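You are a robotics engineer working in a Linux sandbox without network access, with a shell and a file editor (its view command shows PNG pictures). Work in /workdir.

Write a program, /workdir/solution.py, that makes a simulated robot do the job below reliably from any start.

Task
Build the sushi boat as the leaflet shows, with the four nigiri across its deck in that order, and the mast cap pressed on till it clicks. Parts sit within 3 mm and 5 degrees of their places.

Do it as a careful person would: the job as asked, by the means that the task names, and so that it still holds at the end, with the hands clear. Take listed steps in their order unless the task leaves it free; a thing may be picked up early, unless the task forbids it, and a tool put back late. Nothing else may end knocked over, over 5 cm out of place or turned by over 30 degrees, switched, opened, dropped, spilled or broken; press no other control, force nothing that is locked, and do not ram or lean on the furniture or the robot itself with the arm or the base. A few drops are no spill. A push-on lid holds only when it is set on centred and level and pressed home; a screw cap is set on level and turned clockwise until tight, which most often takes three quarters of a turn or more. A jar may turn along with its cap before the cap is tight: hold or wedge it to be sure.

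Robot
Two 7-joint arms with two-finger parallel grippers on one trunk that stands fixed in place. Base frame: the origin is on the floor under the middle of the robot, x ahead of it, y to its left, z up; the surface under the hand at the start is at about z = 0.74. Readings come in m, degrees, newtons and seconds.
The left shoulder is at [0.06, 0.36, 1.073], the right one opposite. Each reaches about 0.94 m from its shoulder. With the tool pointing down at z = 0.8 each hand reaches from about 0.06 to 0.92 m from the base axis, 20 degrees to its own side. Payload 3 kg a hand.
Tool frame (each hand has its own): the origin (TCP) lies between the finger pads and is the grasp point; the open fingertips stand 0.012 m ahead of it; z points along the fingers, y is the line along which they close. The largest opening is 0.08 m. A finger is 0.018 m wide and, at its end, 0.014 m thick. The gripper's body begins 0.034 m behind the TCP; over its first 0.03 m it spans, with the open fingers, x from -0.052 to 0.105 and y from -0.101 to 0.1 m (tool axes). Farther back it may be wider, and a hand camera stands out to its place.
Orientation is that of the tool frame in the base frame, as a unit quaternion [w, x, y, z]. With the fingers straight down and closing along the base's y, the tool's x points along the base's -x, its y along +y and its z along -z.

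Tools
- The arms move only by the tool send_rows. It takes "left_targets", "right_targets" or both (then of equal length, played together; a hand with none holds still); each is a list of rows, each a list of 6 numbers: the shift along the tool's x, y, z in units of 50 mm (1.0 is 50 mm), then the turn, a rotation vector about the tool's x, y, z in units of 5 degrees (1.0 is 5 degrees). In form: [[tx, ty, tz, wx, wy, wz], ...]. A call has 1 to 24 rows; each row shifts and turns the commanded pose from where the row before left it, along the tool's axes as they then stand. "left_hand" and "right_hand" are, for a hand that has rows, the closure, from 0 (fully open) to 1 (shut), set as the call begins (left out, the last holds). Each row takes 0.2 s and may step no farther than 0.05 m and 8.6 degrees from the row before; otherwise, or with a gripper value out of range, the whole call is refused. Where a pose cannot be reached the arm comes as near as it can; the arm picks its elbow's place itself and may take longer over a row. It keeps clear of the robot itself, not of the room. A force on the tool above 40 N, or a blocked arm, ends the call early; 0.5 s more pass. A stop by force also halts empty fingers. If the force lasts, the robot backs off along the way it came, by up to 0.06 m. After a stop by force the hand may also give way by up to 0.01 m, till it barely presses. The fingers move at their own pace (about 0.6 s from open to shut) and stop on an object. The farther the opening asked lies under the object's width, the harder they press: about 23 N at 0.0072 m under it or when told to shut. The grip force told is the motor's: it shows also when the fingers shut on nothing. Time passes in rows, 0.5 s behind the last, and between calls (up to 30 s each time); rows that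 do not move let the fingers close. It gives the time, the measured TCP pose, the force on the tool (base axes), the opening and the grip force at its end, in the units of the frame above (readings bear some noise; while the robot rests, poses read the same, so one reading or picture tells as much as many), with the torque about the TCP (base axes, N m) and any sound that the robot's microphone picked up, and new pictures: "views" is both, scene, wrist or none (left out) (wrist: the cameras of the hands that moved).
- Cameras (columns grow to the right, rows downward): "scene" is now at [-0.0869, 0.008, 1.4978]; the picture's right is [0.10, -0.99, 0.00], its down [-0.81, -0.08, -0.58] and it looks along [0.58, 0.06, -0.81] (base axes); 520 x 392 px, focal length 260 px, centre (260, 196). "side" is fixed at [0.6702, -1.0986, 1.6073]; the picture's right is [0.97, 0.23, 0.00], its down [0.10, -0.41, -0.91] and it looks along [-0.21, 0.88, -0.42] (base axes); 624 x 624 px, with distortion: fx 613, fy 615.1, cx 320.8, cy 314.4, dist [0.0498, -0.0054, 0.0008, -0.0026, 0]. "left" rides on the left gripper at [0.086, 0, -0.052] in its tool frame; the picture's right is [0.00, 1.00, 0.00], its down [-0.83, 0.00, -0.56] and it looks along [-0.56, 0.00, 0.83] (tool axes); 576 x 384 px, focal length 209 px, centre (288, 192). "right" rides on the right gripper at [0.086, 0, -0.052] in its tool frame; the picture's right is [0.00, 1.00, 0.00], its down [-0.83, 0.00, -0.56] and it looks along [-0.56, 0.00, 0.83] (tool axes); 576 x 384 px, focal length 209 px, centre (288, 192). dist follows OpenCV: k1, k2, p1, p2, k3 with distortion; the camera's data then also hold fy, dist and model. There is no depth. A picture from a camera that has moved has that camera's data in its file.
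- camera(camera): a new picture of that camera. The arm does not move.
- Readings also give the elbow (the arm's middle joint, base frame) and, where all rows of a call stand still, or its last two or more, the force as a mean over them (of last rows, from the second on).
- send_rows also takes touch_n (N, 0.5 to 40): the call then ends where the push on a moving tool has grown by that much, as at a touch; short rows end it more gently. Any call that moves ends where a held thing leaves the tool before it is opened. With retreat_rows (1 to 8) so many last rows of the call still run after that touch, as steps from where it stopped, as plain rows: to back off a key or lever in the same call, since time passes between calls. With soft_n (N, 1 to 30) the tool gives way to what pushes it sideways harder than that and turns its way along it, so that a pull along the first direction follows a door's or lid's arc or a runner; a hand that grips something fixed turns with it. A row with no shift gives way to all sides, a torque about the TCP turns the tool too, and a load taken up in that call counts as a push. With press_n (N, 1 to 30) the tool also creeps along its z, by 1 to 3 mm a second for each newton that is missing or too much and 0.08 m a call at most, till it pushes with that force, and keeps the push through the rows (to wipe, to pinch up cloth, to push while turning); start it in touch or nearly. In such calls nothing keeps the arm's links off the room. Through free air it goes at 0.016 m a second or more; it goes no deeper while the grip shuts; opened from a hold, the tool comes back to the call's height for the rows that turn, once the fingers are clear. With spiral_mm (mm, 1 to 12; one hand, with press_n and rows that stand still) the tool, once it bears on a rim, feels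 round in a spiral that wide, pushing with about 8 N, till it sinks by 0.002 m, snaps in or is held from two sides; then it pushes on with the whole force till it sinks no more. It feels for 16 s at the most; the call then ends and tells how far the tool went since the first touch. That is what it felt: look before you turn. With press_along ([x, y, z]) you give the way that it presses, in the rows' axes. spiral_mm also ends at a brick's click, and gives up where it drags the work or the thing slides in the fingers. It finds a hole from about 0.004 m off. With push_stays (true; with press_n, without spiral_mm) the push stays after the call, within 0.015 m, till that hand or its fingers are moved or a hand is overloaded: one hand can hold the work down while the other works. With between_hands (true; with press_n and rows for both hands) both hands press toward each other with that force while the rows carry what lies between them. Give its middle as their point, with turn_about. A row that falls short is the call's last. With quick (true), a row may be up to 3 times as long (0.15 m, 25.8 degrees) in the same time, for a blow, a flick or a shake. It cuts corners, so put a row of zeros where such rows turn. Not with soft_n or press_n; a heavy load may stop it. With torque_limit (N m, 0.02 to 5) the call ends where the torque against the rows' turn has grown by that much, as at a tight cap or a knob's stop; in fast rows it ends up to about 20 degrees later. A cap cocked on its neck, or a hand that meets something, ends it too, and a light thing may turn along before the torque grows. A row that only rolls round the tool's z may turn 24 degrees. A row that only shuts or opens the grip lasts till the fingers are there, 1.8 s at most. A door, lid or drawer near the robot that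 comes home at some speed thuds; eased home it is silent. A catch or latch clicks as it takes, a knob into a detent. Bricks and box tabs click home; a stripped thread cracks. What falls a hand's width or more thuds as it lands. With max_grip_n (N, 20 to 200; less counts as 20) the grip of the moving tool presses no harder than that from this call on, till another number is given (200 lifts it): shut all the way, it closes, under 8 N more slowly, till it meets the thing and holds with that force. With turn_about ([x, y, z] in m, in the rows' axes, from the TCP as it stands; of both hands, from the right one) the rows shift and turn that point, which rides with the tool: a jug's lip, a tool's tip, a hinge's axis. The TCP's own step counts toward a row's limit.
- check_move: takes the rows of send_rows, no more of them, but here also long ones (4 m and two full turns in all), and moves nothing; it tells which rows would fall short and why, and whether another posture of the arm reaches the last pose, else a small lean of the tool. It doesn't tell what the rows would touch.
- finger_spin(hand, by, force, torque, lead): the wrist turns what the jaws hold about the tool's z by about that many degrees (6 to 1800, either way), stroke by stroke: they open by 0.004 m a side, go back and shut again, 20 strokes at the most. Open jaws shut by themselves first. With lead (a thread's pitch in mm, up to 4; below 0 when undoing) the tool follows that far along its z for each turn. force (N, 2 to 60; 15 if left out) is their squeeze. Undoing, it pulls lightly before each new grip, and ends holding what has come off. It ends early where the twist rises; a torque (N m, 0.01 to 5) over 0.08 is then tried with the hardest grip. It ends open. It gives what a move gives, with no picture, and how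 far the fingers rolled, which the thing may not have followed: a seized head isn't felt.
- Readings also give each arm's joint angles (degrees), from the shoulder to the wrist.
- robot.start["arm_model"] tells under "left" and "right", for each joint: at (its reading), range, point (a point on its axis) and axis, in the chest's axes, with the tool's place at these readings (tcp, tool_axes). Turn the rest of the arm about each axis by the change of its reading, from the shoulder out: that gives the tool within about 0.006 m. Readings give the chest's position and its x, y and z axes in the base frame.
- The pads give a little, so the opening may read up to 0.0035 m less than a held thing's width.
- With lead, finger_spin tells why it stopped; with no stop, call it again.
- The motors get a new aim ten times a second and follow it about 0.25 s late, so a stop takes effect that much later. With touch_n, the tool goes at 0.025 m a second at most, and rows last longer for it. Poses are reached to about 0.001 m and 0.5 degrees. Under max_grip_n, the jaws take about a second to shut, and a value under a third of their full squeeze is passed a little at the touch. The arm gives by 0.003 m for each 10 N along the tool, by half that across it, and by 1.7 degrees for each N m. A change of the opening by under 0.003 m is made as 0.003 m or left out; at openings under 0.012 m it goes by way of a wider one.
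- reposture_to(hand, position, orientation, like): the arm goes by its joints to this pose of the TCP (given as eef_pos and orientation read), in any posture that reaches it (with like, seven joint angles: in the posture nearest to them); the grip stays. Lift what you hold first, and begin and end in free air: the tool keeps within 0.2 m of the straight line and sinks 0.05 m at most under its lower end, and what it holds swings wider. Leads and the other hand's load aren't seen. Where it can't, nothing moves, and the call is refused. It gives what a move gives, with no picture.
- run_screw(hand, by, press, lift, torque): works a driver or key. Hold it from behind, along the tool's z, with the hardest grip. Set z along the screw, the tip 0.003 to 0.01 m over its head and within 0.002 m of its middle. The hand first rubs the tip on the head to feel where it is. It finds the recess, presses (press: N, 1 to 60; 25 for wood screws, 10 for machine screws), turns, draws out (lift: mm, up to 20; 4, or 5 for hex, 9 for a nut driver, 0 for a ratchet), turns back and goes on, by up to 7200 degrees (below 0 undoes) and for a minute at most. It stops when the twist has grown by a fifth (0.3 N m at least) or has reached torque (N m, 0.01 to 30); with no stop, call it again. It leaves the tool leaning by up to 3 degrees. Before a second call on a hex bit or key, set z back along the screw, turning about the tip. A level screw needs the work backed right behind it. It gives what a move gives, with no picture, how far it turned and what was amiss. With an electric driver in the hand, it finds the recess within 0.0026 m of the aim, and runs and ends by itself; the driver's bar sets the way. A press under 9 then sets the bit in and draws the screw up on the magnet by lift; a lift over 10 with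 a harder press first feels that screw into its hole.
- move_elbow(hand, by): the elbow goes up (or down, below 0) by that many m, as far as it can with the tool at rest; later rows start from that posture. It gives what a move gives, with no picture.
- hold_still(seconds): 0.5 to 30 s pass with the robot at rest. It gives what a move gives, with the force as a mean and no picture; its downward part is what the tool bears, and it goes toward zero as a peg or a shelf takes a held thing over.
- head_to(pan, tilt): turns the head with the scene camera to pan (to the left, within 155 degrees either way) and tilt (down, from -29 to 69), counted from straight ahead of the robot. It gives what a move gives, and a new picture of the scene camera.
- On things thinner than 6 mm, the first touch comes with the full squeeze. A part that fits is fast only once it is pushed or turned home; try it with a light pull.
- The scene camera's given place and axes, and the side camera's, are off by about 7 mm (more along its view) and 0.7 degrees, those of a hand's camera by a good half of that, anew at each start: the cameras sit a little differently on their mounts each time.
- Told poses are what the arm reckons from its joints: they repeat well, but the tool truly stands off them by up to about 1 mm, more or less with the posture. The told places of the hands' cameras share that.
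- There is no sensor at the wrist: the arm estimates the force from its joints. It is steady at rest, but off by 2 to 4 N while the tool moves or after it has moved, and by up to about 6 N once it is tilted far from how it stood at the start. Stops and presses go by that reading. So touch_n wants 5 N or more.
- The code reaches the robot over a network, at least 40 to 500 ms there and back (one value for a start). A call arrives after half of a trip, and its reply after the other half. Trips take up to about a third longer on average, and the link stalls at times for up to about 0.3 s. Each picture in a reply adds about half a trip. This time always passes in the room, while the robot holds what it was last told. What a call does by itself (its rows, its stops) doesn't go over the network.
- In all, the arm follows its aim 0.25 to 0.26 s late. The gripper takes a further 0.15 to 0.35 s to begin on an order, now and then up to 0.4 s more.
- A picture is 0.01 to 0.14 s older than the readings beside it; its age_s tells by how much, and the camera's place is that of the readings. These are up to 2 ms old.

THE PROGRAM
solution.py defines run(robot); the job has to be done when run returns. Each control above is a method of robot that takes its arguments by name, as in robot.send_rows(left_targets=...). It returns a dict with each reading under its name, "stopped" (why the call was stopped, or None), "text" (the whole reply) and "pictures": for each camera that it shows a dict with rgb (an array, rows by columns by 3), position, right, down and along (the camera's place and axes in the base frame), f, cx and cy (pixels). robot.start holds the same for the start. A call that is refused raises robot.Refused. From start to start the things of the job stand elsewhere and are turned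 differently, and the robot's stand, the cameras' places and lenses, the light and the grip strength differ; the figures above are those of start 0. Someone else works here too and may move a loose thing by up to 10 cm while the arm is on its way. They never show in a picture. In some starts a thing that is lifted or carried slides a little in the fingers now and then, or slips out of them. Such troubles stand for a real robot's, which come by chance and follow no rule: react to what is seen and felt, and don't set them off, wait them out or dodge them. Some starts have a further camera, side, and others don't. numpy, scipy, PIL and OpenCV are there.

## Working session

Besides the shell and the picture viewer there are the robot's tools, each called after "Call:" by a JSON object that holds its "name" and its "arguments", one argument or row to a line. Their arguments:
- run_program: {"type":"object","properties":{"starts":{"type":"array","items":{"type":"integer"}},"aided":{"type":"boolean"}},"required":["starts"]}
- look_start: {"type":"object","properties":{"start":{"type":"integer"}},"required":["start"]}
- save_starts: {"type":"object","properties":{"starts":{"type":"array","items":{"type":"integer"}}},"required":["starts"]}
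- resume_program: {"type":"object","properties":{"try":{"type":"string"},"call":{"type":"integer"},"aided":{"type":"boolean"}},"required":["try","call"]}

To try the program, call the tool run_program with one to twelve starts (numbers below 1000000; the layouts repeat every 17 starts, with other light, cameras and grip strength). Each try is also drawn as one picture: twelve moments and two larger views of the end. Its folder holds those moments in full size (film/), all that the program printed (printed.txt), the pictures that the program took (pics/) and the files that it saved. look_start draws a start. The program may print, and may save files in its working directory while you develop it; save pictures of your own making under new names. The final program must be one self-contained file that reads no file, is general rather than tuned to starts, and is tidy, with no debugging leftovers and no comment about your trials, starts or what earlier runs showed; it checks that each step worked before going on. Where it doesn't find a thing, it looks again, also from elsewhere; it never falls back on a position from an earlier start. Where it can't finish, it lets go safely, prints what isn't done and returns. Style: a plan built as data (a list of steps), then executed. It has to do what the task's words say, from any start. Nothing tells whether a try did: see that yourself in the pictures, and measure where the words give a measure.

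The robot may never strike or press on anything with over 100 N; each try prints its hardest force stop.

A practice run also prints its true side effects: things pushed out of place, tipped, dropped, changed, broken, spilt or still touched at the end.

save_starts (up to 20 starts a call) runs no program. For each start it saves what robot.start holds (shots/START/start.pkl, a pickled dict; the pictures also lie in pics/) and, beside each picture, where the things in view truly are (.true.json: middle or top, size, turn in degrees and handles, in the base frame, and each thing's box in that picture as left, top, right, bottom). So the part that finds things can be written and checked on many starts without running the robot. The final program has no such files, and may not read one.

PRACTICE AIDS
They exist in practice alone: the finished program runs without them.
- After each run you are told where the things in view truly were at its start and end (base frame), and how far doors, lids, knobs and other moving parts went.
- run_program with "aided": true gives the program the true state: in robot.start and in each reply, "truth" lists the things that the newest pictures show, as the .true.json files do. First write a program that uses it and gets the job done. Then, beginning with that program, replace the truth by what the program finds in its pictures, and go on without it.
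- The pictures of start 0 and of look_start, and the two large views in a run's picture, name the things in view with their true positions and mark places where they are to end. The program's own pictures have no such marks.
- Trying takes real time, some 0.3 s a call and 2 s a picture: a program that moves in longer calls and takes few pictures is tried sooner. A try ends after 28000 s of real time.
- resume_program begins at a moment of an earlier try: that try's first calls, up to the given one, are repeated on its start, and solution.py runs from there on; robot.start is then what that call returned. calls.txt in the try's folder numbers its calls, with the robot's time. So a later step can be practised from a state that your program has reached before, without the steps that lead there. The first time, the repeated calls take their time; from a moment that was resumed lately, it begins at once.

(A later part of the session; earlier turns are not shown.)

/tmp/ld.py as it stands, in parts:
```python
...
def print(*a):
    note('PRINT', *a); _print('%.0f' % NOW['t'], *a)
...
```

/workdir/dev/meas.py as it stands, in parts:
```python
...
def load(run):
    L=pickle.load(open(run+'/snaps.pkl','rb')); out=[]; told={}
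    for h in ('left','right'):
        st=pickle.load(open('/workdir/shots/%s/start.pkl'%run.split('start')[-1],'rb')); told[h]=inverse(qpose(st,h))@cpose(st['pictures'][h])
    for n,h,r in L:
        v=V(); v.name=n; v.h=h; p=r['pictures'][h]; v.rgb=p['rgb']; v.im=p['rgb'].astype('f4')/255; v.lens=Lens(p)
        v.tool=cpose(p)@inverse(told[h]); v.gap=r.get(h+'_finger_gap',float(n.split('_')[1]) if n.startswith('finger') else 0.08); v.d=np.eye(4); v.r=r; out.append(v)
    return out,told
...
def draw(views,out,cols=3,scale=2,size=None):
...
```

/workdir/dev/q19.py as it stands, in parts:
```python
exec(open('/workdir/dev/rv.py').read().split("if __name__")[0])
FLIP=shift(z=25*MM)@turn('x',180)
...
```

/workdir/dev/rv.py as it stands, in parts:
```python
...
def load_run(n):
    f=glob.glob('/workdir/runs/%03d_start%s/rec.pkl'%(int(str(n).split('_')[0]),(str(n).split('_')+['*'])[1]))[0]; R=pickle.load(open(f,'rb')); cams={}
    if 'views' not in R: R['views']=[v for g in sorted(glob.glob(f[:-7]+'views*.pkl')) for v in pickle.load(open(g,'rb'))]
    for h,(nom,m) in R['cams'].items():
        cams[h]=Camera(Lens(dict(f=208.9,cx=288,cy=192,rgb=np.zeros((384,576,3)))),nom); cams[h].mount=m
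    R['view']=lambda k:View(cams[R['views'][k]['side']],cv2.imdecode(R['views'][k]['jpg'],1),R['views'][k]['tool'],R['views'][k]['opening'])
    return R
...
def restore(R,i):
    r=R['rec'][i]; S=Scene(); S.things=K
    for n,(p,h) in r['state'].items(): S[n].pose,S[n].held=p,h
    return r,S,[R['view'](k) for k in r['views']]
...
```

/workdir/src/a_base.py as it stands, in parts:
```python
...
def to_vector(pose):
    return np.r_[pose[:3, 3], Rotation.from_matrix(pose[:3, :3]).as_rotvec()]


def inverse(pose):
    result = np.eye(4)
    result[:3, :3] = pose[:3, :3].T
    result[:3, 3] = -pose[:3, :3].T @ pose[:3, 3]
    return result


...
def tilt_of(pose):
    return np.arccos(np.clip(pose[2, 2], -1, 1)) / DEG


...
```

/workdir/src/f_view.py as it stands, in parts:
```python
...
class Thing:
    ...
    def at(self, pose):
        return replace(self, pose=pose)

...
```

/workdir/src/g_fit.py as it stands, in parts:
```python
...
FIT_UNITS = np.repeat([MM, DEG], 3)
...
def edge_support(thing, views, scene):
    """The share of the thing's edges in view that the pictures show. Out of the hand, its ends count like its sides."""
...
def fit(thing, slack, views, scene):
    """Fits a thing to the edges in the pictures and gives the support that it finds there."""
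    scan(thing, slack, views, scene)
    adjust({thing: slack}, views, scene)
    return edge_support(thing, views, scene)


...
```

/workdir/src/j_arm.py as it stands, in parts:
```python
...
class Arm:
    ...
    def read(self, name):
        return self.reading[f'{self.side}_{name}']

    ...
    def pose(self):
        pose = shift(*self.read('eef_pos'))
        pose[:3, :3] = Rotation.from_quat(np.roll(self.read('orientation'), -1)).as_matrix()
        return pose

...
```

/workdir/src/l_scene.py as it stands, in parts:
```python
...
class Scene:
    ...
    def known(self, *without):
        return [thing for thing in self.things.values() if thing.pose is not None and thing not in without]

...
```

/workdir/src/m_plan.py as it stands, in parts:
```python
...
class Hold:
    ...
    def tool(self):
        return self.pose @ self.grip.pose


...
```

```bash
cd /workdir; grep -n "def cap_shape" -A12 src/e_parts.py; grep -n "def mast_shape" -A10 src/e_parts.py; for d in runs/04[25]_start*; do echo "== $d"; awk '/APPROACH cap/{print} /INSERT cap/{f=1} f&&/cap  held/{l=$0} f&&/ sail /{s=$0} f&&/touch/{print l; print s} f&&/lowered/{print} /RELEASE cap/{f=0}' $d/log.txt | sed -E 's/#[0-9]+//; s/\[[-0-9. ]{25,}\] err/err/' | cut -c1-110 | head -14; done
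```

```text
74:def cap_shape():
75-    knob = [(7.5, 11), (9.2, 14), (9.4, 17), (8.2, 20), (5.1, 23.5), (0.5, 27)]
76-    return Shape([Solid(lathe([(8, 0), (8, 11)]), 'brass', smooth=True), Solid(lathe(knob), 'brass', smooth=True)],
77-                 spacing=2)
78-
79-
80-def stand_shape():
81-    return Shape([Solid(block(50.5, 62, 0, 26), 'oak'), Solid(block(4, 4, 26, 50, -8, 45), drawn=False)], spacing=5)
82-
83-
84-def slate_shape():
85-    return Shape([Solid(block(115, 45, 0, 12), 'slate')], spacing=5)
86-
61:def mast_shape():
62-    return Shape([Solid(ring(4, 4, 0) + block(6, 6, 2.5, 75), 'walnut'), Solid(block(8.9, 8.9, 75, 80), 'walnut'),
63-                  Solid(block(4, 4, 80, 167) + ring(3, 3, 171), 'walnut'),
64-                  Solid(lathe([(3.05, 171), (3.05, 179.7), (1.75, 181)]), 'brass', smooth=True)])
65-
66-
67-def sail_shape():
68-    solids = [Solid(block(46, 7, z, z + 8.3), 'walnut') for z in (0, 77.7)]
69-    solids += [Solid(block(42, 6.8, 8.3, 21), 'blue'), Solid(block(42, 6.8, 21, 77.7), 'cloth')]
70-    solids += [Solid(block(8, 0.2, 54.5, 70.5, 27 * side, 6.8 * side), 'red', drawn=False) for side in (-1, 1)]
71-    return Shape(solids, loop(ring(4.4, 4.4, 86)))
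== runs/042_start106
1350.6 APPROACH cap right cost1.2 w18 open30 lean5 [5.5 0.0 14.0] call 671
1429.1   cap  held 0.43 err[-0.5 0.3 -0.8] yaw0.0 tilt1/1
1429.1   sail  0.78>0.80  err[0.2 -0.3 0.1] yaw-0.4 tilt0/0
1436.5   lowered True pecks 1 at [0.3 0.5 -1.1 -0.0 0.1 -0.2]
== runs/042_start110
1801.8 APPROACH cap left cost1.0 w18 open30 lean5 [5.5 0.0 14.0] call 1084
1865.3   cap  held 0.23 err[-0.9 1.1 0.4] yaw-0.5 tilt0/1
1865.3   sail  0.76>0.74  err[0.1 0.9 -0.1] yaw0.5 tilt0/0
1872.6   lowered True pecks 1 at [-0.0 -0.3 -0.7 -0.1 0.1 0.2]
== runs/042_start111
1334.6 APPROACH cap left cost3.1 w27 open39 lean11 [-6.8 0.0 15.8] call 638
1411.4 APPROACH cap left cost1.0 w18 open30 lean5 [5.5 0.0 14.0] call 669
1435.2 APPROACH cap left cost2.2 w18 open30 lean10 [6.3 0.0 15.7] call 678
1511.3   cap  held 0.25 err[0.5 0.5 1.1] yaw14.9 tilt1/1
1511.3   sail  0.76>0.78  err[0.6 0.0 0.2] yaw0.3 tilt1/0
1521.4   lowered True pecks 1 at [0.7 0.3 -0.1 0.2 0.1 0.0]
== runs/042_start112
1299.2 APPROACH cap left cost1.0 w18 open30 lean5 [5.5 0.0 14.0] call 656
1381.5   cap  held 0.32 err[-0.5 -0.2 -0.7] yaw-0.1 tilt0/2
1381.5   sail  0.78>0.74  err[0.7 0.1 -0.1] yaw-0.3 tilt0/0
1391.5   lowered True pecks 1 at [0.5 -0.3 -0.7 -0.2 0.0 -0.2]
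== runs/042_start113
 999.7 APPROACH cap right cost2.1 w18 open30 lean10 [6.3 0.0 15.7] call 593
1020.2 APPROACH cap right cost1.0 w18 open30 lean5 [5.5 0.0 14.0] call 601
1096.7   cap  held 0.34 err[0.2 0.0 0.8] yaw14.5 tilt0/0
1096.7   sail  0.61>0.60  err[-0.0 -2.0 -0.1] yaw-0.4 tilt0/0
1106.7   lowered False pecks 1 at [-0.1 -0.3 17.8 -0.1 0.0 -0.1]
1120.8   cap  held 0.31 err[0.1 0.4 -0.3] yaw15.0 tilt0/1
1120.8   sail  0.79>0.79  err[0.2 0.2 0.1] yaw-0.3 tilt0/0
1126.7   lowered True pecks 1 at [-0.1 -0.3 -0.3 -0.2 -0.1 -0.0]
== runs/042_start114
1267.5 APPROACH cap left cost2.1 w18 open30 lean10 [-6.8 0.0 15.8] call 652
1343.3 APPROACH cap left cost1.0 w18 open30 lean5 [5.5 0.0 14.0] call 683
1412.9   cap  held 0.39 err[0.7 -0.3 -0.3] yaw-15.4 tilt0/1
1412.9   sail  0.43>0.73  err[0.9 0.0 -0.5] yaw0.5 tilt0/0
1419.1   lowered True pecks 1 at [0.4 -0.3 -0.8 0.1 0.0 0.1]
== runs/042_start115
== runs/042_start116
1487.5 APPROACH cap right cost1.1 w18 open30 lean5 [5.5 0.0 14.0] call 678
1564.9   cap  held 0.23 err[0.4 0.3 -0.2] yaw15.2 tilt0/1
1564.9   sail  0.74>0.76  err[0.5 -0.6 -0.6] yaw0.2 tilt0/0
1575.9   lowered True pecks 1 at [-0.1 -0.6 -0.0 0.1 0.0 0.2]
== runs/042_start68
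1223.6 APPROACH cap right cost3.0 w18 open24 lean5 [5.5 0.0 14.0] call 702
1260.0 APPROACH cap right cost4.1 w18 open24 lean10 [6.3 0.0 15.7] call 715
1325.1   cap  held 0.40 err[-0.4 -0.7 -0.5] yaw0.6 tilt1/2
1325.1   sail  0.62>0.69  err[-0.6 -0.5 -0.1] yaw-0.0 tilt1/0
1335.2   lowered True pecks 1 at [0.0 0.0 -1.2 -0.2 -0.0 -0.3]
== runs/042_start84
== runs/045_start119
1123.7 APPROACH cap right cost5.5 w18 open24 lean25 [6.5 0.0 17.8] call 659
1144.5 APPROACH cap right cost5.4 w27 open33 lean11 [-6.8 0.0 15.8] call 667
1222.6 APPROACH cap left cost1.8 w18 open30 lean5 [5.5 0.0 14.0] call 702
1288.0   cap  held 0.08 err[-0.0 -0.5 -0.3] yaw15.4 tilt0/5
1288.0   sail  0.63>0.59  err[0.0 -1.2 -0.3] yaw0.3 tilt0/0
1293.2   lowered True pecks 1 at [0.7 0.1 -0.6 -0.1 -0.4 0.1]
== runs/045_start123
1134.1 APPROACH cap right cost1.2 w18 open30 lean5 [5.5 0.0 14.0] call 616
1195.9   cap  held 0.34 err[-0.2 -0.0 -0.4] yaw-0.9 tilt1/0
1195.9   sail  0.89>0.88  err[0.5 -0.3 -0.7] yaw0.0 tilt0/0
1201.7   lowered True pecks 1 at [0.2 -0.1 -0.5 -0.2 0.0 0.1]
== runs/045_start124
1104.2 APPROACH cap right cost1.0 w18 open30 lean5 [5.5 0.0 14.0] call 645
1159.6   cap  held 0.26 err[0.0 -0.9 0.1] yaw15.1 tilt0/1
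1159.6   sail  0.63>0.64  err[-0.9 -0.5 -0.4] yaw-0.1 tilt0/0
1167.6   lowered True pecks 1 at [0.1 -0.2 0.3 0.1 -0.0 0.1]
== runs/045_start125
1590.0 APPROACH cap right cost3.1 w27 open39 lean11 [-6.8 0.0 15.8] call 761
1858.9 APPROACH cap right cost1.1 w18 open30 lean5 [5.5 0.0 14.0] call 885
1924.4   cap  held 0.25 err[0.6 -0.6 1.6] yaw14.5 tilt0/5
1924.4   sail  0.78>0.88  err[0.3 0.7 -0.5] yaw-0.2 tilt0/0
1934.9   lowered False pecks 1 at [-0.0 0.1 18.0 0.1 -0.3 0.5]
1952.1   cap  held 0.24 err[0.4 -0.7 1.1] yaw14.9 tilt1/4
1952.1   sail  0.65>0.77  err[0.3 0.5 -0.3] yaw-0.2 tilt1/0
1962.6   lowered False pecks 1 at [0.1 -0.0 17.9 0.2 -0.1 0.2]
1979.7   cap  held 0.24 err[1.0 -1.0 1.1] yaw14.9 tilt0/5
1979.7   sail  0.72>0.83  err[0.5 0.4 -0.3] yaw-0.2 tilt1/0
1990.3   lowered False pecks 1 at [0.1 0.1 17.6 -0.1 0.2 0.0]
2007.2   cap  held 0.26 err[0.8 -0.5 1.0] yaw14.6 tilt1/5
2007.2   sail  0.51>0.84  err[0.3 0.2 -0.4] yaw-0.3 tilt1/0
2017.6   lowered False pecks 1 at [-0.1 0.4 17.8 0.3 -0.0 -0.1]
== runs/045_start127
1076.1 APPROACH cap left cost1.0 w18 open30 lean5 [5.5 0.0 14.0] call 659
1134.0   cap  held 0.19 err[0.7 0.6 -0.3] yaw-0.1 tilt1/9
1134.0   sail  0.73>0.72  err[0.6 -0.2 0.3] yaw-0.0 tilt0/0
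1142.4   lowered False pecks 1 at [0.3 0.3 17.3 0.3 -0.2 -0.4]
1170.2   cap  held 0.20 err[-0.5 -0.2 -0.2] yaw-0.4 tilt0/9
1170.2   sail  0.71>0.70  err[-0.1 -0.1 -0.5] yaw-0.1 tilt0/0
1177.2   lowered False pecks 1 at [0.2 -0.4 17.3 -0.1 -0.0 -0.1]
1195.0   cap  held 0.20 err[-0.4 0.5 -0.9] yaw-1.2 tilt0/9
1195.0   sail  0.70>0.69  err[0.8 -0.0 -0.4] yaw-0.3 tilt0/0
1203.2   lowered False pecks 1 at [0.2 -0.1 17.5 -0.1 -0.2 -0.1]
1220.8   cap  held 0.22 err[-0.0 -0.2 -0.5] yaw-0.8 tilt1/9
1220.8   sail  0.69>0.69  [0.0 0.0 -0.0 0.0 0.0 0.0] err[0.8 -0.3 -0.4] yaw-0.3 tilt0/0
1228.7   lowered True pecks 1 at [-0.8 0.1 -0.3 0.1 0.2 -0.3]
== runs/045_start129
1198.8 APPROACH cap left cost1.0 w18 open30 lean5 [5.5 0.0 14.0] call 711
1248.8 APPROACH cap right cost1.0 w18 open30 lean5 [5.5 0.0 14.0] call 734
1312.6   cap  held 0.17 err[0.1 0.6 -1.8] yaw44.6 tilt1/2
1312.6   sail  0.91>0.91  err[0.7 0.5 -0.7] yaw-0.2 tilt0/0
1317.7   lowered True pecks 1 at [-0.3 0.3 -1.8 -0.0 -0.0 -0.0]
== runs/045_start131
1110.4 APPROACH cap left cost2.1 w18 open30 lean10 [-6.8 0.0 15.8] call 628
1274.5 APPROACH cap left cost1.0 w18 open30 lean5 [5.5 0.0 14.0] call 710
1334.7   cap  held 0.41 err[0.2 0.4 0.5] yaw15.1 tilt1/2
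1334.7   sail  0.74>0.74  err[0.1 -0.0 -0.1] yaw0.0 tilt0/0
1342.7   lowered True pecks 1 at [0.2 -0.6 -0.3 -0.2 0.1 0.1]
== runs/045_start132
1890.4 APPROACH cap right cost1.1 w18 open30 lean5 [5.5 0.0 14.0] call 981
1935.5 APPROACH cap left cost1.0 w18 open30 lean5 [5.5 0.0 14.0] call 1001
2008.2   cap  held 0.29 err[-0.0 -0.5 -0.1] yaw15.3 tilt1/1
2008.2   sail  0.72>0.72  err[0.6 0.4 -0.4] yaw0.1 tilt0/0
2016.9   lowered True pecks 1 at [-0.4 -0.3 -0.6 0.3 -0.0 -0.0]awk: fatal: cannot open file `runs/042_start115/log.txt' for reading: No such file or directory
```

```bash
cd /workdir; cat dev/rv.py; sed -n 30,80p dev/lib.py; python - <<'E'
import pickle
V=pickle.load(open('runs/045_start127/views03.pkl','rb'))
for t in V[-20]['truth']:
    if 'cap' in t['name']: print(t)
E
```

```text
"""show recorded fits: rv.py RUN rec... ; draws the result on the views"""
exec(open('/workdir/dev/lib.py').read()); DBG=[]
def load_run(n):
    f=glob.glob('/workdir/runs/%03d_start%s/rec.pkl'%(int(str(n).split('_')[0]),(str(n).split('_')+['*'])[1]))[0]; R=pickle.load(open(f,'rb')); cams={}
    if 'views' not in R: R['views']=[v for g in sorted(glob.glob(f[:-7]+'views*.pkl')) for v in pickle.load(open(g,'rb'))]
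    for h,(nom,m) in R['cams'].items():
        cams[h]=Camera(Lens(dict(f=208.9,cx=288,cy=192,rgb=np.zeros((384,576,3)))),nom); cams[h].mount=m
    R['view']=lambda k:View(cams[R['views'][k]['side']],cv2.imdecode(R['views'][k]['jpg'],1),R['views'][k]['tool'],R['views'][k]['opening'])
    return R
K=make_things()
def restore(R,i):
    r=R['rec'][i]; S=Scene(); S.things=K
    for n,(p,h) in r['state'].items(): S[n].pose,S[n].held=p,h
    return r,S,[R['view'](k) for k in r['views']]
if __name__=='__main__':
    R=load_run(sys.argv[1]); ims=[]
    for a in sys.argv[2:]:
        if a[0]=='v':
            im=np.ascontiguousarray(R['view'](int(a[1:])).rgb[::-1,::-1,::-1]); ims.append(cv2.resize(im,None,fx=1.35,fy=1.35)); continue
        r,S,V=restore(R,int(a.rstrip('+'))); t=S[r['name']]
        if r['result'][0] is not None: t.pose=r['result'][0]
        for v in (V if a[-1]=='+' else V[-1:]):
            im=draw([v],[t] if t.pose is not None else [],None,1,1.35,S.known()); cv2.putText(im,a+' '+t.name,(30,20),0,.6,(0,255,255),2); ims.append(im)
    while len(ims)%2: ims.append(ims[0]*0)
    cv2.imwrite('/workdir/v/d.png',np.vstack([np.hstack(ims[i:i+2]) for i in range(0,len(ims),2)]))
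    im=np.vstack([np.hstack(ims[i:i+cols]) for i in range(0,len(ims),cols)])
    if out: cv2.imwrite(out,im)
    return im
{'name': 'mast cap', 'centre': [0.632, 0.223, 0.999], 'size': [0.019, 0.019, 0.027], 'yaw': -147.0, 'tilt': 8, 'foot_top_z': [0.984, 1.014]}
```

```bash
cd /workdir; export OMP_NUM_THREADS=1 OPENBLAS_NUM_THREADS=1; cat > dev/q30.py <<'E'
"""cap in hand: free the turn about the tool's z and y"""
__name__='x'; exec(open('/workdir/dev/rv.py').read())
rows=[]
for run in sys.argv[1:]:
    try: R=load_run(run)
    except IndexError: continue
    idx=[i for i,r in enumerate(R['rec']) if r['kind']=='load' and r['name']=='cap']
    tiles=[]
    for i in idx[-7:]:
        r,S,V=restore(R,i); t=S['cap']; tr=[x for x in R['views'][r['views'][0]]['truth'] if 'cap' in x['name']]
        out=[]
        for sl in (np.diag([0.3,0.3,0.3,0.03,0.03,6]),np.diag([0.5,0.3,0.5,0.03,4,6])):
            a=t.at(t.pose); s=fit(a,sl,V,S.known()); d=to_vector(a.pose@inverse(t.pose))/FIT_UNITS
            out.append('s%.2f %s tilt %.1f'%(s,d[[0,1,2,4,5]].round(1),tilt_of(V[0].tool@a.pose)))
        print(run,i,'s%.2f tilt %.1f true %s'%(edge_support(t,V,S.known()),tilt_of(V[0].tool@t.pose),tr and tr[0].get('tilt')),'|',' | '.join(out))
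        if len(tiles)<1 or i in idx[-2:]:
            tiles.append(draw(V,[t],None,1,5,S.known(),t,(330,330)))
    if tiles: rows.append(np.hstack((tiles+tiles*2)[:3]))
cv2.imwrite('/workdir/v/d.png',np.vstack(rows[:4]))
E
python dev/q30.py 045_127 045_125 045_119 045_123 045_124 045_129 | cut -c1-170
```

```text
Traceback (most recent call last):
  File "/workdir/dev/q30.py", line 2, in <module>
    __name__='x'; exec(open('/workdir/dev/rv.py').read())
                  ~~~~^^^^^^^^^^^^^^^^^^^^^^^^^^^^^^^^^^^
  File "<string>", line 2, in <module>
  File "<string>", line 4, in <module>
  File "/workdir/src/m_plan.py", line 18, in <module>
    @dataclass
     ^^^^^^^^^
AttributeError: 'NoneType' object has no attribute '__dict__'. Did you mean: '__dir__'?
```

View /workdir/v/d.png

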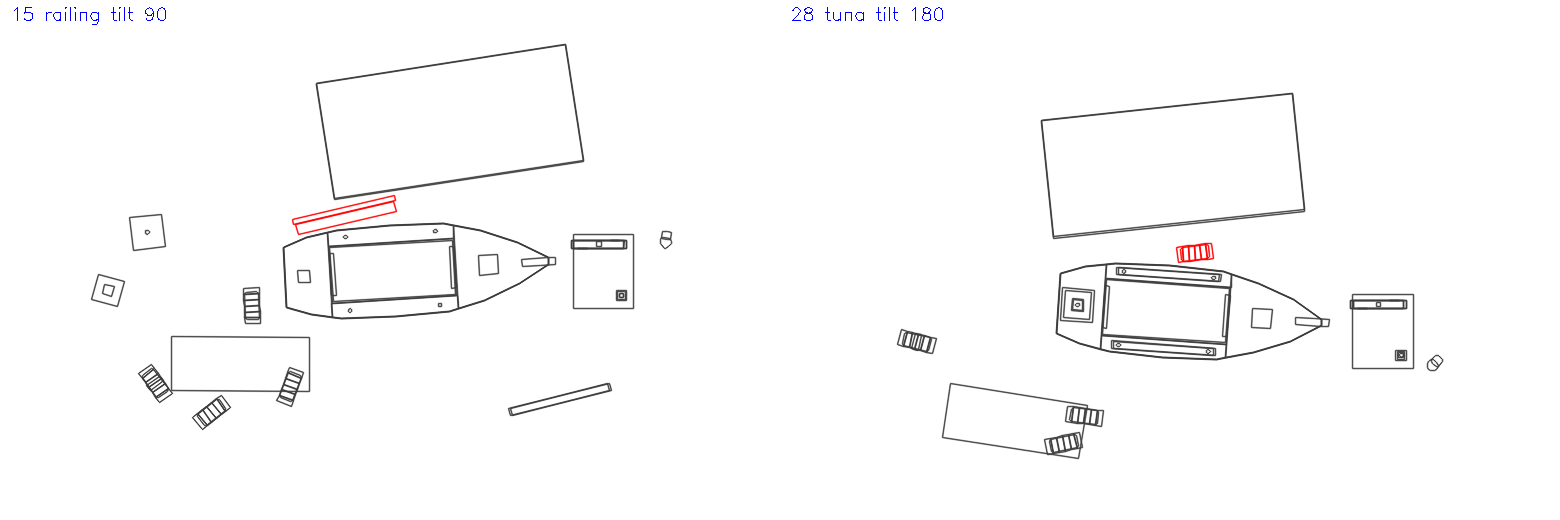

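```bash
cd /workdir; export OMP_NUM_THREADS=1 OPENBLAS_NUM_THREADS=1; sed -i "s|^__name__='x'; exec(open('/workdir/dev/rv.py').read())|exec(open('/workdir/dev/rv.py').read().split('if __name__')[0])|" dev/q30.py
python dev/q30.py 045_127 045_125 045_119 045_123 045_124 045_129 | cut -c1-170
```

```text
045_127 177 s0.18 tilt 0.6 true 9 | s0.18 [ 0.3 -0.2  0.3  0.  10.1] tilt 9.9 | s0.26 [ 0.7 -0.3  0.5 -2.8  7.5] tilt 7.6
045_127 180 s0.20 tilt 0.5 true 9 | s0.19 [ 0.5 -0.1  0.1 -0.   9.3] tilt 8.9 | s0.31 [0.8 0.1 0.4 2.4 8.6] tilt 8.5
045_127 183 s0.19 tilt 0.4 true 9 | s0.16 [ 0.6 -0.1  0.1 -0.   9.6] tilt 9.3 | s0.23 [ 0.8 -0.1 -0.   0.6  9.6] tilt 9.3
045_127 184 s0.21 tilt 0.4 true 9 | s0.26 [ 0.5 -0.   0.2 -0.  -2.3] tilt 2.6 | s0.26 [ 0.7  0.   0.4 -5.8 -2.9] tilt 6.5
045_127 187 s0.19 tilt 0.6 true 9 | s0.21 [ 0.5 -0.4  0.3  0.   9.8] tilt 9.6 | s0.29 [ 0.8 -0.5  0.6 -5.6  5.8] tilt 7.5
045_127 190 s0.22 tilt 0.9 true 9 | s0.20 [ 0.4 -0.1  0.2  0.   9.5] tilt 9.0 | s0.35 [ 0.7 -0.2  0.2  2.3  9. ] tilt 8.9
045_127 193 s0.20 tilt 0.7 true 7 | s0.20 [ 0.2 -0.   0.1  0.   8.4] tilt 8.0 | s0.18 [ 0.5 -0.  -0.2  1.3  8.1] tilt 7.9
045_125 202 s0.22 tilt 0.1 true 5 | s0.31 [0.2 0.  0.4 0.  2.6] tilt 2.5 | s0.39 [ 0.3 -0.   0.5 -1.3  2.6] tilt 2.9
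045_125 205 s0.26 tilt 0.7 true 5 | s0.33 [ 0.3 -0.   0.5  0.   2.1] tilt 1.7 | s0.34 [ 0.3  0.   0.5 -0.4  2.1] tilt 1.9
045_125 208 s0.24 tilt 0.9 true 4 | s0.24 [ 0.2 -0.   0.5 -0.   2.2] tilt 1.5 | s0.25 [-0.8  0.6 -0.6  5.2  6. ] tilt 7.0
045_125 209 s0.22 tilt 0.8 true 5 | s0.35 [ 0.4  0.1  0.4 -0.   6.5] tilt 6.2 | s0.32 [ 0.4  0.1  0.5 -0.5  6.5] tilt 6.2
045_125 212 s0.22 tilt 0.6 true 5 | s0.35 [ 0.3 -0.1  0.3  0.   2.3] tilt 1.9 | s0.32 [ 0.3  0.1  0.4 -0.9  3.4] tilt 3.3
045_125 215 s0.22 tilt 0.7 true 5 | s0.38 [ 0.4  0.1  0.4 -0.   4.5] tilt 3.9 | s0.37 [ 0.4  0.2  0.5 -0.6  3.1] tilt 2.7
045_125 218 s0.20 tilt 0.8 true 5 | s0.33 [ 0.3 -0.1  0.3  0.   1.4] tilt 0.8 | s0.38 [ 0.1 -0.1  0.7 -2.1  1.6] tilt 2.7
045_119 142 s0.36 tilt 85.2 true 85 | s0.35 [-0.1 -0.2  0.4  0.   3.1] tilt 85.4 | s0.47 [ 1.3 -0.5  1.3 -4.3  5.2] tilt 81.8
045_119 143 s0.35 tilt 85.0 true 85 | s0.32 [-0.   0.   0.3 -0.   2.8] tilt 85.3 | s0.36 [-0.1 -0.1  0.4  1.2  2.9] tilt 86.4
045_119 145 s0.39 tilt 85.1 true 85 | s0.35 [0.1 0.1 0.2 0.  4. ] tilt 85.1 | s0.32 [ 0.5 -0.6  1.5 -7.   0.1] tilt 92.1
045_119 146 s0.10 tilt 0.3 true 5 | s0.23 [-0.5 -0.3 -0.5  0.  -7.3] tilt 7.6 | s0.28 [-0.6 -0.  -0.7  1.7 -7.3] tilt 7.8
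045_119 148 s0.09 tilt 0.2 true 5 | s0.30 [-0.6  0.  -0.8 -0.  -8.1] tilt 8.3 | s0.24 [-0.5 -0.  -0.7 -3.6 -3.1] tilt 4.8
045_119 150 s0.08 tilt 0.3 true 5 | s0.21 [-0.6 -0.2 -0.7  0.  -6.6] tilt 6.9 | s0.27 [-0.6 -0.  -0.8  1.6 -6.9] tilt 7.4
045_119 152 s0.10 tilt 0.4 true 5 | s0.20 [-0.5 -0.4 -0.6  0.   8.5] tilt 8.4 | s0.39 [-0.6 -0.4 -0.8  5.4  2.1] tilt 5.4
045_123 139 s0.43 tilt 85.0 true 85 | s0.43 [ 0.1  0.1 -0.   0.   1.3] tilt 85.0 | s0.48 [ 0.1 -0.   0.2 -1.7  0.7] tilt 86.6
045_123 140 s0.35 tilt 0.3 true 0 | s0.38 [-0.2  0.   0.   0.  -0.6] tilt 0.8 | s0.43 [ 0.1  0.1  0.  -2.1 -1.1] tilt 2.6
045_123 143 s0.39 tilt 0.2 true 0 | s0.46 [ 0.2  0.  -0.1 -0.  -0.2] tilt 0.4 | s0.40 [ 0.3  0.   0.  -1.8  0.5] tilt 1.8
045_123 146 s0.34 tilt 0.7 true 0 | s0.36 [ 0.2  0.1 -0.1 -0.   0.5] tilt 0.2 | s0.39 [ 0.3  0.1  0.  -1.9  0.6] tilt 1.8
045_123 149 s0.42 tilt 0.2 true 0 | s0.46 [ 0.1 -0.1 -0.3 -0.   0.3] tilt 0.1 | s0.41 [ 0.3  0.1  0.2 -2.7  1. ] tilt 2.8
045_124 145 s0.20 tilt 85.1 true 85 | s0.24 [-0.4  0.2 -0.4  0.  -0.9] tilt 85.1 | s0.27 [-0.4  0.1 -0.2 -2.2 -2.6] tilt 87.3
045_124 146 s0.22 tilt 0.4 true 1 | s0.34 [-0.1  0.4 -0.2  0.  -1.9] tilt 1.9 | s0.34 [ 0.   0.4 -0.3  0.2 -1.9] tilt 1.9
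045_124 149 s0.24 tilt 0.2 true 1 | s0.31 [-0.2  0.1 -0.3 -0.   1.8] tilt 1.9 | s0.30 [-0.   0.1 -0.4 -0.1  1.7] tilt 1.9
045_124 152 s0.26 tilt 0.1 true 1 | s0.27 [-0.2  0.  -0.3 -0.   1.4] tilt 1.3 | s0.28 [-0.1  0.  -0.2 -0.   1.3] tilt 1.2
045_124 155 s0.21 tilt 0.3 true 1 | s0.24 [-0.4  0.3 -0.3  0.  -2.7] tilt 2.9 | s0.24 [-0.2  0.4 -0.2 -2.4 -2.8] tilt 3.7
045_129 148 s0.17 tilt 85.2 true 86 | s0.31 [ 0.6  0.   0.8 -0.  -1. ] tilt 85.2 | s0.25 [ 0.8  0.1  0.8 -0.1  1.7] tilt 85.3
045_129 149 s0.15 tilt 0.3 true 2 | s0.39 [ 0.3 -0.   0.8 -0.  -2.8] tilt 3.1 | s0.43 [-0.5  0.8 -0.3  5.4  1. ] tilt 5.5
045_129 152 s0.14 tilt 0.3 true 2 | s0.23 [-0.2  0.5 -0.  -0.  -1.3] tilt 1.4 | s0.49 [-0.7  0.7 -0.2  5.   0.7] tilt 4.7
045_129 155 s0.17 tilt 0.5 true 2 | s0.28 [-0.   0.6  0.2 -0.  -0.7] tilt 1.2 | s0.43 [-0.7  0.7 -0.3  5.   0.5] tilt 5.2
045_129 158 s0.19 tilt 0.2 true 2 | s0.23 [-0.2  0.5  0.2  0.  -0.5] tilt 0.7 | s0.38 [-0.1  0.7 -0.4  4.5  0.7] tilt 4.6
```

View /workdir/v/d.png

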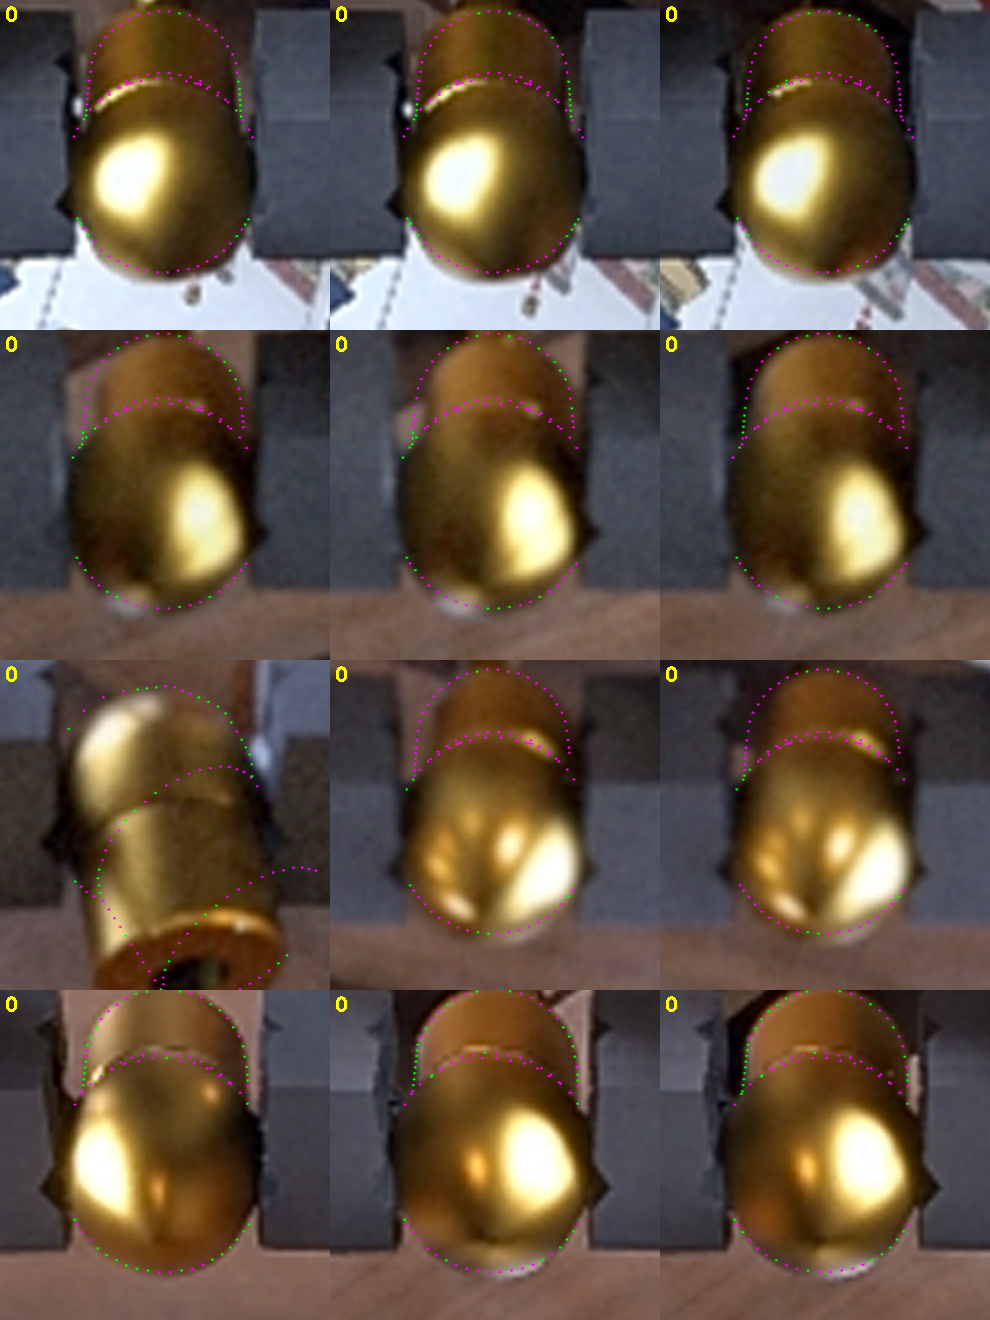

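```bash
cd /workdir; export OMP_NUM_THREADS=1 OPENBLAS_NUM_THREADS=1; cat > dev/q31.py <<'E'
"""cap in hand: the turn about the tool's z from several views"""
exec(open('/workdir/dev/rv.py').read().split('if __name__')[0])
for run in sys.argv[1:]:
    try: R=load_run(run)
    except IndexError: continue
    idx=[i for i,r in enumerate(R['rec']) if r['kind']=='refit' and r['name']=='sail' and r['state']['cap'][1]]
    first=None
    for i in idx[:6]:
        r,S,V=restore(R,i); t=S['cap']; tr=[x for x in R['views'][r['views'][-1]]['truth'] if 'cap' in x['name']]
        if len(V)<5: continue
        out=[]
        for sl in (np.diag([0.3,0.3,0.3,0.03,0.03,4]),np.diag([0.5,0.5,0.5,0.03,0.03,4]),np.diag([0.5,0.5,0.5,0.03,1.5,4])):
            a=t.at(t.pose); s=fit(a,sl,V,S.known()); d=to_vector(a.pose@inverse(t.pose))/FIT_UNITS
            out.append('s%.2f %s'%(s,d[[0,1,2,4,5]].round(1)))
        print(run,len(V),'s%.2f true %s'%(edge_support(t,V,S.known()),tr and tr[0].get('tilt')),'|',' | '.join(out),flush=True)
E
python dev/q31.py 045_127 045_125 045_119 045_123 045_124 045_129 045_131 045_132 042_106 042_110 042_111 042_112 042_113 042_114 042_116 042_68 | cut -c1-170
```

```text
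045_127 5 s0.23 true 9 | s0.23 [ 0.4  0.  -0.  -0.  -2.4] | s0.26 [ 0.8  0.1 -0.3  0.  -2.3] | s0.26 [ 0.9  0.   0.  -3.6 -2.5]
045_124 5 s0.25 true 1 | s0.30 [-0.   0.1 -0.4  0.   1.9] | s0.30 [-0.   0.1 -0.4  0.   1.9] | s0.29 [ 0.   0.1 -0.4 -0.6  1.8]
042_116 5 s0.23 true 1 | s0.30 [ 0.2 -0.4  0.4  0.   1. ] | s0.31 [ 0.4 -0.5  0.3  0.   0.5] | s0.36 [-0.  -0.3  0.4  0.6  1.1]
```

```bash
cd /workdir; awk '$1>1070 && $1<1145' runs/045_start127/log.txt | cut -c1-150 | grep -v "hull" | head -30;  awk '$1>1215 && $1<1295' runs/045_start119/log.txt | cut -c1-150 | grep -v "hull" | head -30
```

```text
1076.1  #150 mast  0.39>0.46  [-0.3 0.2 0.0 -0.0 -0.2 0.0] err[0.5 0.2 0.5] yaw0.2 tilt0/0
1076.1  #151 sail  0.64>0.71  [-0.2 0.6 0.3 -0.3 0.0 -0.3] err[0.4 -0.2 0.3] yaw-0.1 tilt0/0
1076.1   shows True v192 0.71 col0.044
1076.1 IN PLACE sail
1076.1 APPROACH cap left cost1.0 w18 open30 lean5 [5.5 0.0 14.0] call 659
1098.5  #152 spot cap 3 views ratio0.90 sup0.32 moved2 err[-0.0 0.7 0.7] yaw-36.1 tilt76/85
1098.5   shows True v195 0.25 col0.236
1098.5 GRASP cap
1105.8   shows True v196 0.24 col0.213
1113.4  #153 cap  held 0.17 err[0.5 -0.0 -0.1] yaw-4.1 tilt76/85
1113.4   gap17.5 force29.3 in hand [0.0 -0.0 -0.3 -0.0 -0.0 -0.0]
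1113.4 INSERT cap call 675
1123.1  #154 cap  held 0.26 err[1.0 0.7 -0.8] yaw-0.8 tilt0/9
1123.1  #156 sail  0.48>0.77  [0.3 -1.3 0.0 0.1 -0.0 -0.1] err[0.6 -0.1 0.1] yaw0.0 tilt0/0
1128.6  #157 cap  held 0.16 err[0.6 0.6 -0.3] yaw-0.2 tilt1/9
1128.6  #159 sail  0.74>0.73  [0.1 0.1 -0.0 -0.0 0.0 0.0] err[0.5 -0.3 0.2] yaw0.1 tilt0/0
1134.0  #160 cap  held 0.19 err[0.7 0.6 -0.3] yaw-0.1 tilt1/9
1134.0  #162 sail  0.73>0.72  [0.1 0.0 -0.0 -0.0 -0.0 -0.1] err[0.6 -0.2 0.3] yaw-0.0 tilt0/0
1140.2   touch [0.1 0.2 15.6] F [-0.1 1.7 -2.5] [0.1 1.5 -1.7]
1140.9  #163 cap  held 0.24 err[0.8 0.8 -0.2] yaw-0.5 tilt1/9
1142.4   lowered False pecks 1 at [0.3 0.3 17.3 0.3 -0.2 -0.4]
1144.8 REFUSED reposture_to it found no way there; nothing moved
1218.8   touch [-0.3 -0.5 6.8] F [-0.4 -0.7 -0.2] [-1.0 -0.3 -0.4]
1218.8   lowered True pecks 1 at [0.8 0.2 -0.6 -0.2 0.1 0.0]
1218.8 RELEASE cap F [-1.0 -0.3 -0.4]
1222.6 APPROACH cap left cost1.8 w18 open30 lean5 [5.5 0.0 14.0] call 702
1245.2  #144 spot cap 3 views ratio0.81 sup0.31 moved4 err[0.5 -0.1 -0.5] yaw-4.3 tilt85/85
1245.2   shows True v202 0.35 col0.209
1245.2 GRASP cap
1255.2   shows True v203 0.50 col0.176
1263.0  #145 cap  held 0.39 err[0.4 -0.4 -0.3] yaw-17.4 tilt85/85
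1263.0   gap17.1 force37.9 in hand [0.1 -0.2 -0.4 0.0 -0.0 0.0]
1263.0 INSERT cap call 723
1276.8  #146 cap  held 0.10 err[0.5 0.4 -0.5] yaw14.6 tilt0/5
1276.8  #147 sail  0.52>0.66  [0.6 -1.1 0.1 -0.1 -0.0 -0.1] err[0.1 -0.2 -0.4] yaw0.4 tilt0/0
1282.5  #148 cap  held 0.09 err[0.3 -0.3 -1.0] yaw15.5 tilt0/5
1282.5  #149 sail  0.65>0.67  [0.1 -0.7 0.1 -0.1 -0.0 -0.1] err[0.1 -0.9 -0.3] yaw0.4 tilt0/0
1288.0  #150 cap  held 0.08 err[-0.0 -0.5 -0.3] yaw15.4 tilt0/5
1288.0  #151 sail  0.63>0.59  [-0.1 -0.3 -0.0 0.0 -0.0 -0.1] err[0.0 -1.2 -0.3] yaw0.3 tilt0/0
1292.4   touch [0.6 0.3 7.0] F [-4.3 -1.7 3.6] [-4.5 -1.1 4.7]
1293.2  #152 cap  held 0.10 err[-0.4 0.0 -0.4] yaw15.4 tilt0/5
1293.2   lowered True pecks 1 at [0.7 0.1 -0.6 -0.1 -0.4 0.1]
1293.2 RELEASE cap F [-4.5 -1.2 4.7]
```

```bash
cd /workdir; export OMP_NUM_THREADS=1 OPENBLAS_NUM_THREADS=1; sed -i 's/for i in idx\[:6\]:/for i in idx[0:6:2]:/; /if len(V)<5: continue/d' dev/q31.py
python dev/q31.py 045_125 045_119 045_123 045_124 045_129 045_131 045_132 042_106 042_110 042_111 042_112 042_113 042_114 042_116 042_68 | cut -c1-170
```

```text
045_125 1 s0.24 true 5 | s0.35 [ 0.3 -0.1  0.5 -0.   2.7] | s0.44 [0.3 0.1 0.4 0.  4. ] | s0.44 [ 0.2  0.1  0.5 -0.   3.8]
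045_125 3 s0.25 true 5 | s0.30 [ 0.2 -0.   0.5  0.   2.2] | s0.36 [ 0.3 -0.   0.3  0.   1.9] | s0.30 [ 0.2 -0.   0.5 -0.1  2.2]
045_125 2 s0.25 true 5 | s0.34 [0.3 0.1 0.5 0.  3.2] | s0.37 [ 0.4  0.1  0.4 -0.   3.6] | s0.30 [ 0.3 -0.   0.4 -0.1  2.3]
045_119 2 s0.15 true 5 | s0.24 [-0.5 -0.2 -0.7  0.  -7. ] | s0.27 [-0.5 -0.1 -0.7 -0.  -7.2] | s0.34 [-0.6 -0.  -0.6 -0.7 -8.3]
045_119 4 s0.12 true 5 | s0.24 [-0.6  0.  -0.6 -0.  -7.8] | s0.31 [-0.7 -0.  -0.6 -0.  -8.2] | s0.26 [-0.7 -0.1 -0.7  0.4 -6.8]
045_123 1 s0.35 true 0 | s0.39 [-0.1 -0.   0.   0.  -0.6] | s0.37 [ 0.1 -0.   0.  -0.  -0.6] | s0.43 [ 0.5  0.2 -0.1 -2.  -0.7]
045_123 3 s0.36 true 0 | s0.41 [-0.2  0.1 -0.   0.  -0.7] | s0.38 [ 0.4  0.  -0.2 -0.   0.9] | s0.37 [ 0.3  0.   0.1 -2.   0.2]
045_124 3 s0.24 true 1 | s0.31 [-0.1  0.2 -0.4  0.   2. ] | s0.30 [-0.4  0.5 -0.3 -0.  -1.2] | s0.32 [-0.1  0.1 -0.4 -0.5  1.9]
045_124 5 s0.25 true 1 | s0.30 [-0.   0.1 -0.4  0.   1.9] | s0.30 [-0.   0.1 -0.4  0.   1.9] | s0.29 [ 0.   0.1 -0.4 -0.6  1.8]
045_129 1 s0.15 true 2 | s0.36 [ 0.4  0.1  0.6 -0.  -2.1] | s0.41 [ 0.7 -0.1  0.6  0.  -3.2] | s0.40 [-0.7  0.9  0.   4.2  1.2]
045_129 3 s0.15 true 2 | s0.29 [-0.1  0.7  0.1  0.  -0.3] | s0.31 [-0.3  0.9  0.1 -0.   0.8] | s0.39 [-0.6  0.8 -0.1  4.1  1.1]
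045_131 1 s0.40 true 1 | s0.44 [-0.2  0.1  0.1 -0.  -0.2] | s0.43 [-0.3  0.   0.1  0.  -0.4] | s0.43 [-0.3 -0.   0.1  0.1 -0.5]
045_131 3 s0.40 true 2 | s0.41 [-0.2 -0.   0.1  0.  -0.6] | s0.38 [-0.4 -0.2  0.2  0.  -1. ] | s0.41 [-0.5 -0.   0.2 -0.2 -0.5]
045_132 1 s0.35 true 1 | s0.38 [-0.4  0.2 -0.3  0.  -0.9] | s0.43 [-0.5  0.2 -0.2  0.  -1. ] | s0.40 [-0.7  0.4 -0.6  1.9  0.1]
045_132 3 s0.31 true 1 | s0.38 [-0.3  0.2 -0.3  0.  -1.1] | s0.24 [-1.1 -0.6 -0.7  0.   5.7] | s0.24 [-0.9 -0.6 -0.8 -0.6  4.7]
042_106 2 s0.40 true 1 | s0.40 [-0.2 -0.1  0.1  0.  -0.8] | s0.41 [-0.5 -0.1  0.3 -0.  -0.9] | s0.41 [-0.2 -0.1  0.1  0.3 -1. ]
042_106 4 s0.40 true 1 | s0.31 [-0.1  0.1 -0.  -0.  -1. ] | s0.32 [-0.2  0.1  0.   0.  -1.1] | s0.33 [-0.6 -0.   0.4 -0.6 -1.2]
042_110 1 s0.27 true 1 | s0.32 [-0.2  0.1 -0.1 -0.  -1.2] | s0.32 [-0.8  0.3  0.1  0.  -0.1] | s0.34 [-0.8  0.4  0.   0.4  0.1]
042_110 3 s0.24 true 1 | s0.28 [-0.6  0.1 -0.2  0.  -0.8] | s0.29 [-0.6  0.2 -0.2 -0.  -0.4] | s0.30 [-0.6  0.2 -0.2  0.6 -0.3]
042_111 1 s0.25 true 1 | s0.40 [-0.2 -0.3 -0.2 -0.   2.2] | s0.42 [-0.2 -0.4 -0.3  0.   2.2] | s0.49 [-0.5 -0.4 -0.1 -0.5  2. ]
042_111 3 s0.23 true 1 | s0.43 [-0.2 -0.4 -0.2  0.   2.1] | s0.45 [-0.5 -0.7 -0.2  0.   2.3] | s0.50 [-0.2 -0.5 -0.2 -1.4  2.7]
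042_112 1 s0.37 true 2 | s0.42 [-0.3  0.   0.  -0.   2.9] | s0.42 [-0.4 -0.   0.1  0.   2.6] | s0.41 [-0.4  0.   0.2 -0.6  2.8]
042_112 3 s0.34 true 2 | s0.41 [-0.3  0.1 -0.  -0.   3.5] | s0.43 [-0.7  0.3  0.1  0.   4.5] | s0.34 [-0.8  0.4  0.2 -0.4  4.9]
042_113 1 s0.36 true 0 | s0.32 [-0.1  0.1  0.1  0.  -1. ] | s0.30 [ 0.6 -0.1  0.1 -0.  -2. ] | s0.25 [-0.7  0.6 -0.5  2.   1.2]
042_113 3 s0.35 true 0 | s0.32 [ 0.4 -0.1  0.2  0.  -1.7] | s0.33 [ 0.5 -0.1  0.2  0.  -1.9] | s0.28 [ 0.7 -0.   0.3 -1.3 -1.9]
042_113 2 s0.33 true 1 | s0.37 [ 0.2  0.2  0.  -0.  -1.1] | s0.29 [ 0.2  0.6  0.1 -0.   0.9] | s0.34 [-0.8  1.  -0.2  1.8  3. ]
042_114 1 s0.27 true 0 | s0.32 [-0.   0.1  0.2  0.  -0.5] | s0.30 [-0.1  0.2  0.3  0.   0. ] | s0.31 [ 0.1  0.1  0.2  0.2 -0.5]
042_114 3 s0.32 true 1 | s0.32 [ 0.   0.2  0.2  0.  -0.3] | s0.33 [-0.2  0.2  0.3  0.  -0.1] | s0.31 [ 0.2  0.3  0.2 -0.1 -0.1]
042_116 3 s0.23 true 1 | s0.31 [ 0.4 -0.3  0.3 -0.   1.5] | s0.31 [ 0.3 -0.5  0.4 -0.   0.8] | s0.30 [ 0.4 -0.5  0.3 -0.2  0.7]
042_116 5 s0.23 true 1 | s0.30 [ 0.2 -0.4  0.4  0.   1. ] | s0.31 [ 0.4 -0.5  0.3  0.   0.5] | s0.36 [-0.  -0.3  0.4  0.6  1.1]
042_68 1 s0.40 true 1 | s0.43 [ 0.1 -0.1 -0.  -0.   0.6] | s0.42 [ 0.2 -0.2 -0.  -0.  -0. ] | s0.49 [ 0.1 -0.2  0.1 -0.6  0.2]
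042_68 3 s0.42 true 2 | s0.44 [ 0.1 -0.2 -0.   0.   0.1] | s0.43 [ 0.2 -0.2 -0.1 -0.   0.1] | s0.52 [ 0.1 -0.2  0.1 -0.8  0.5]
```

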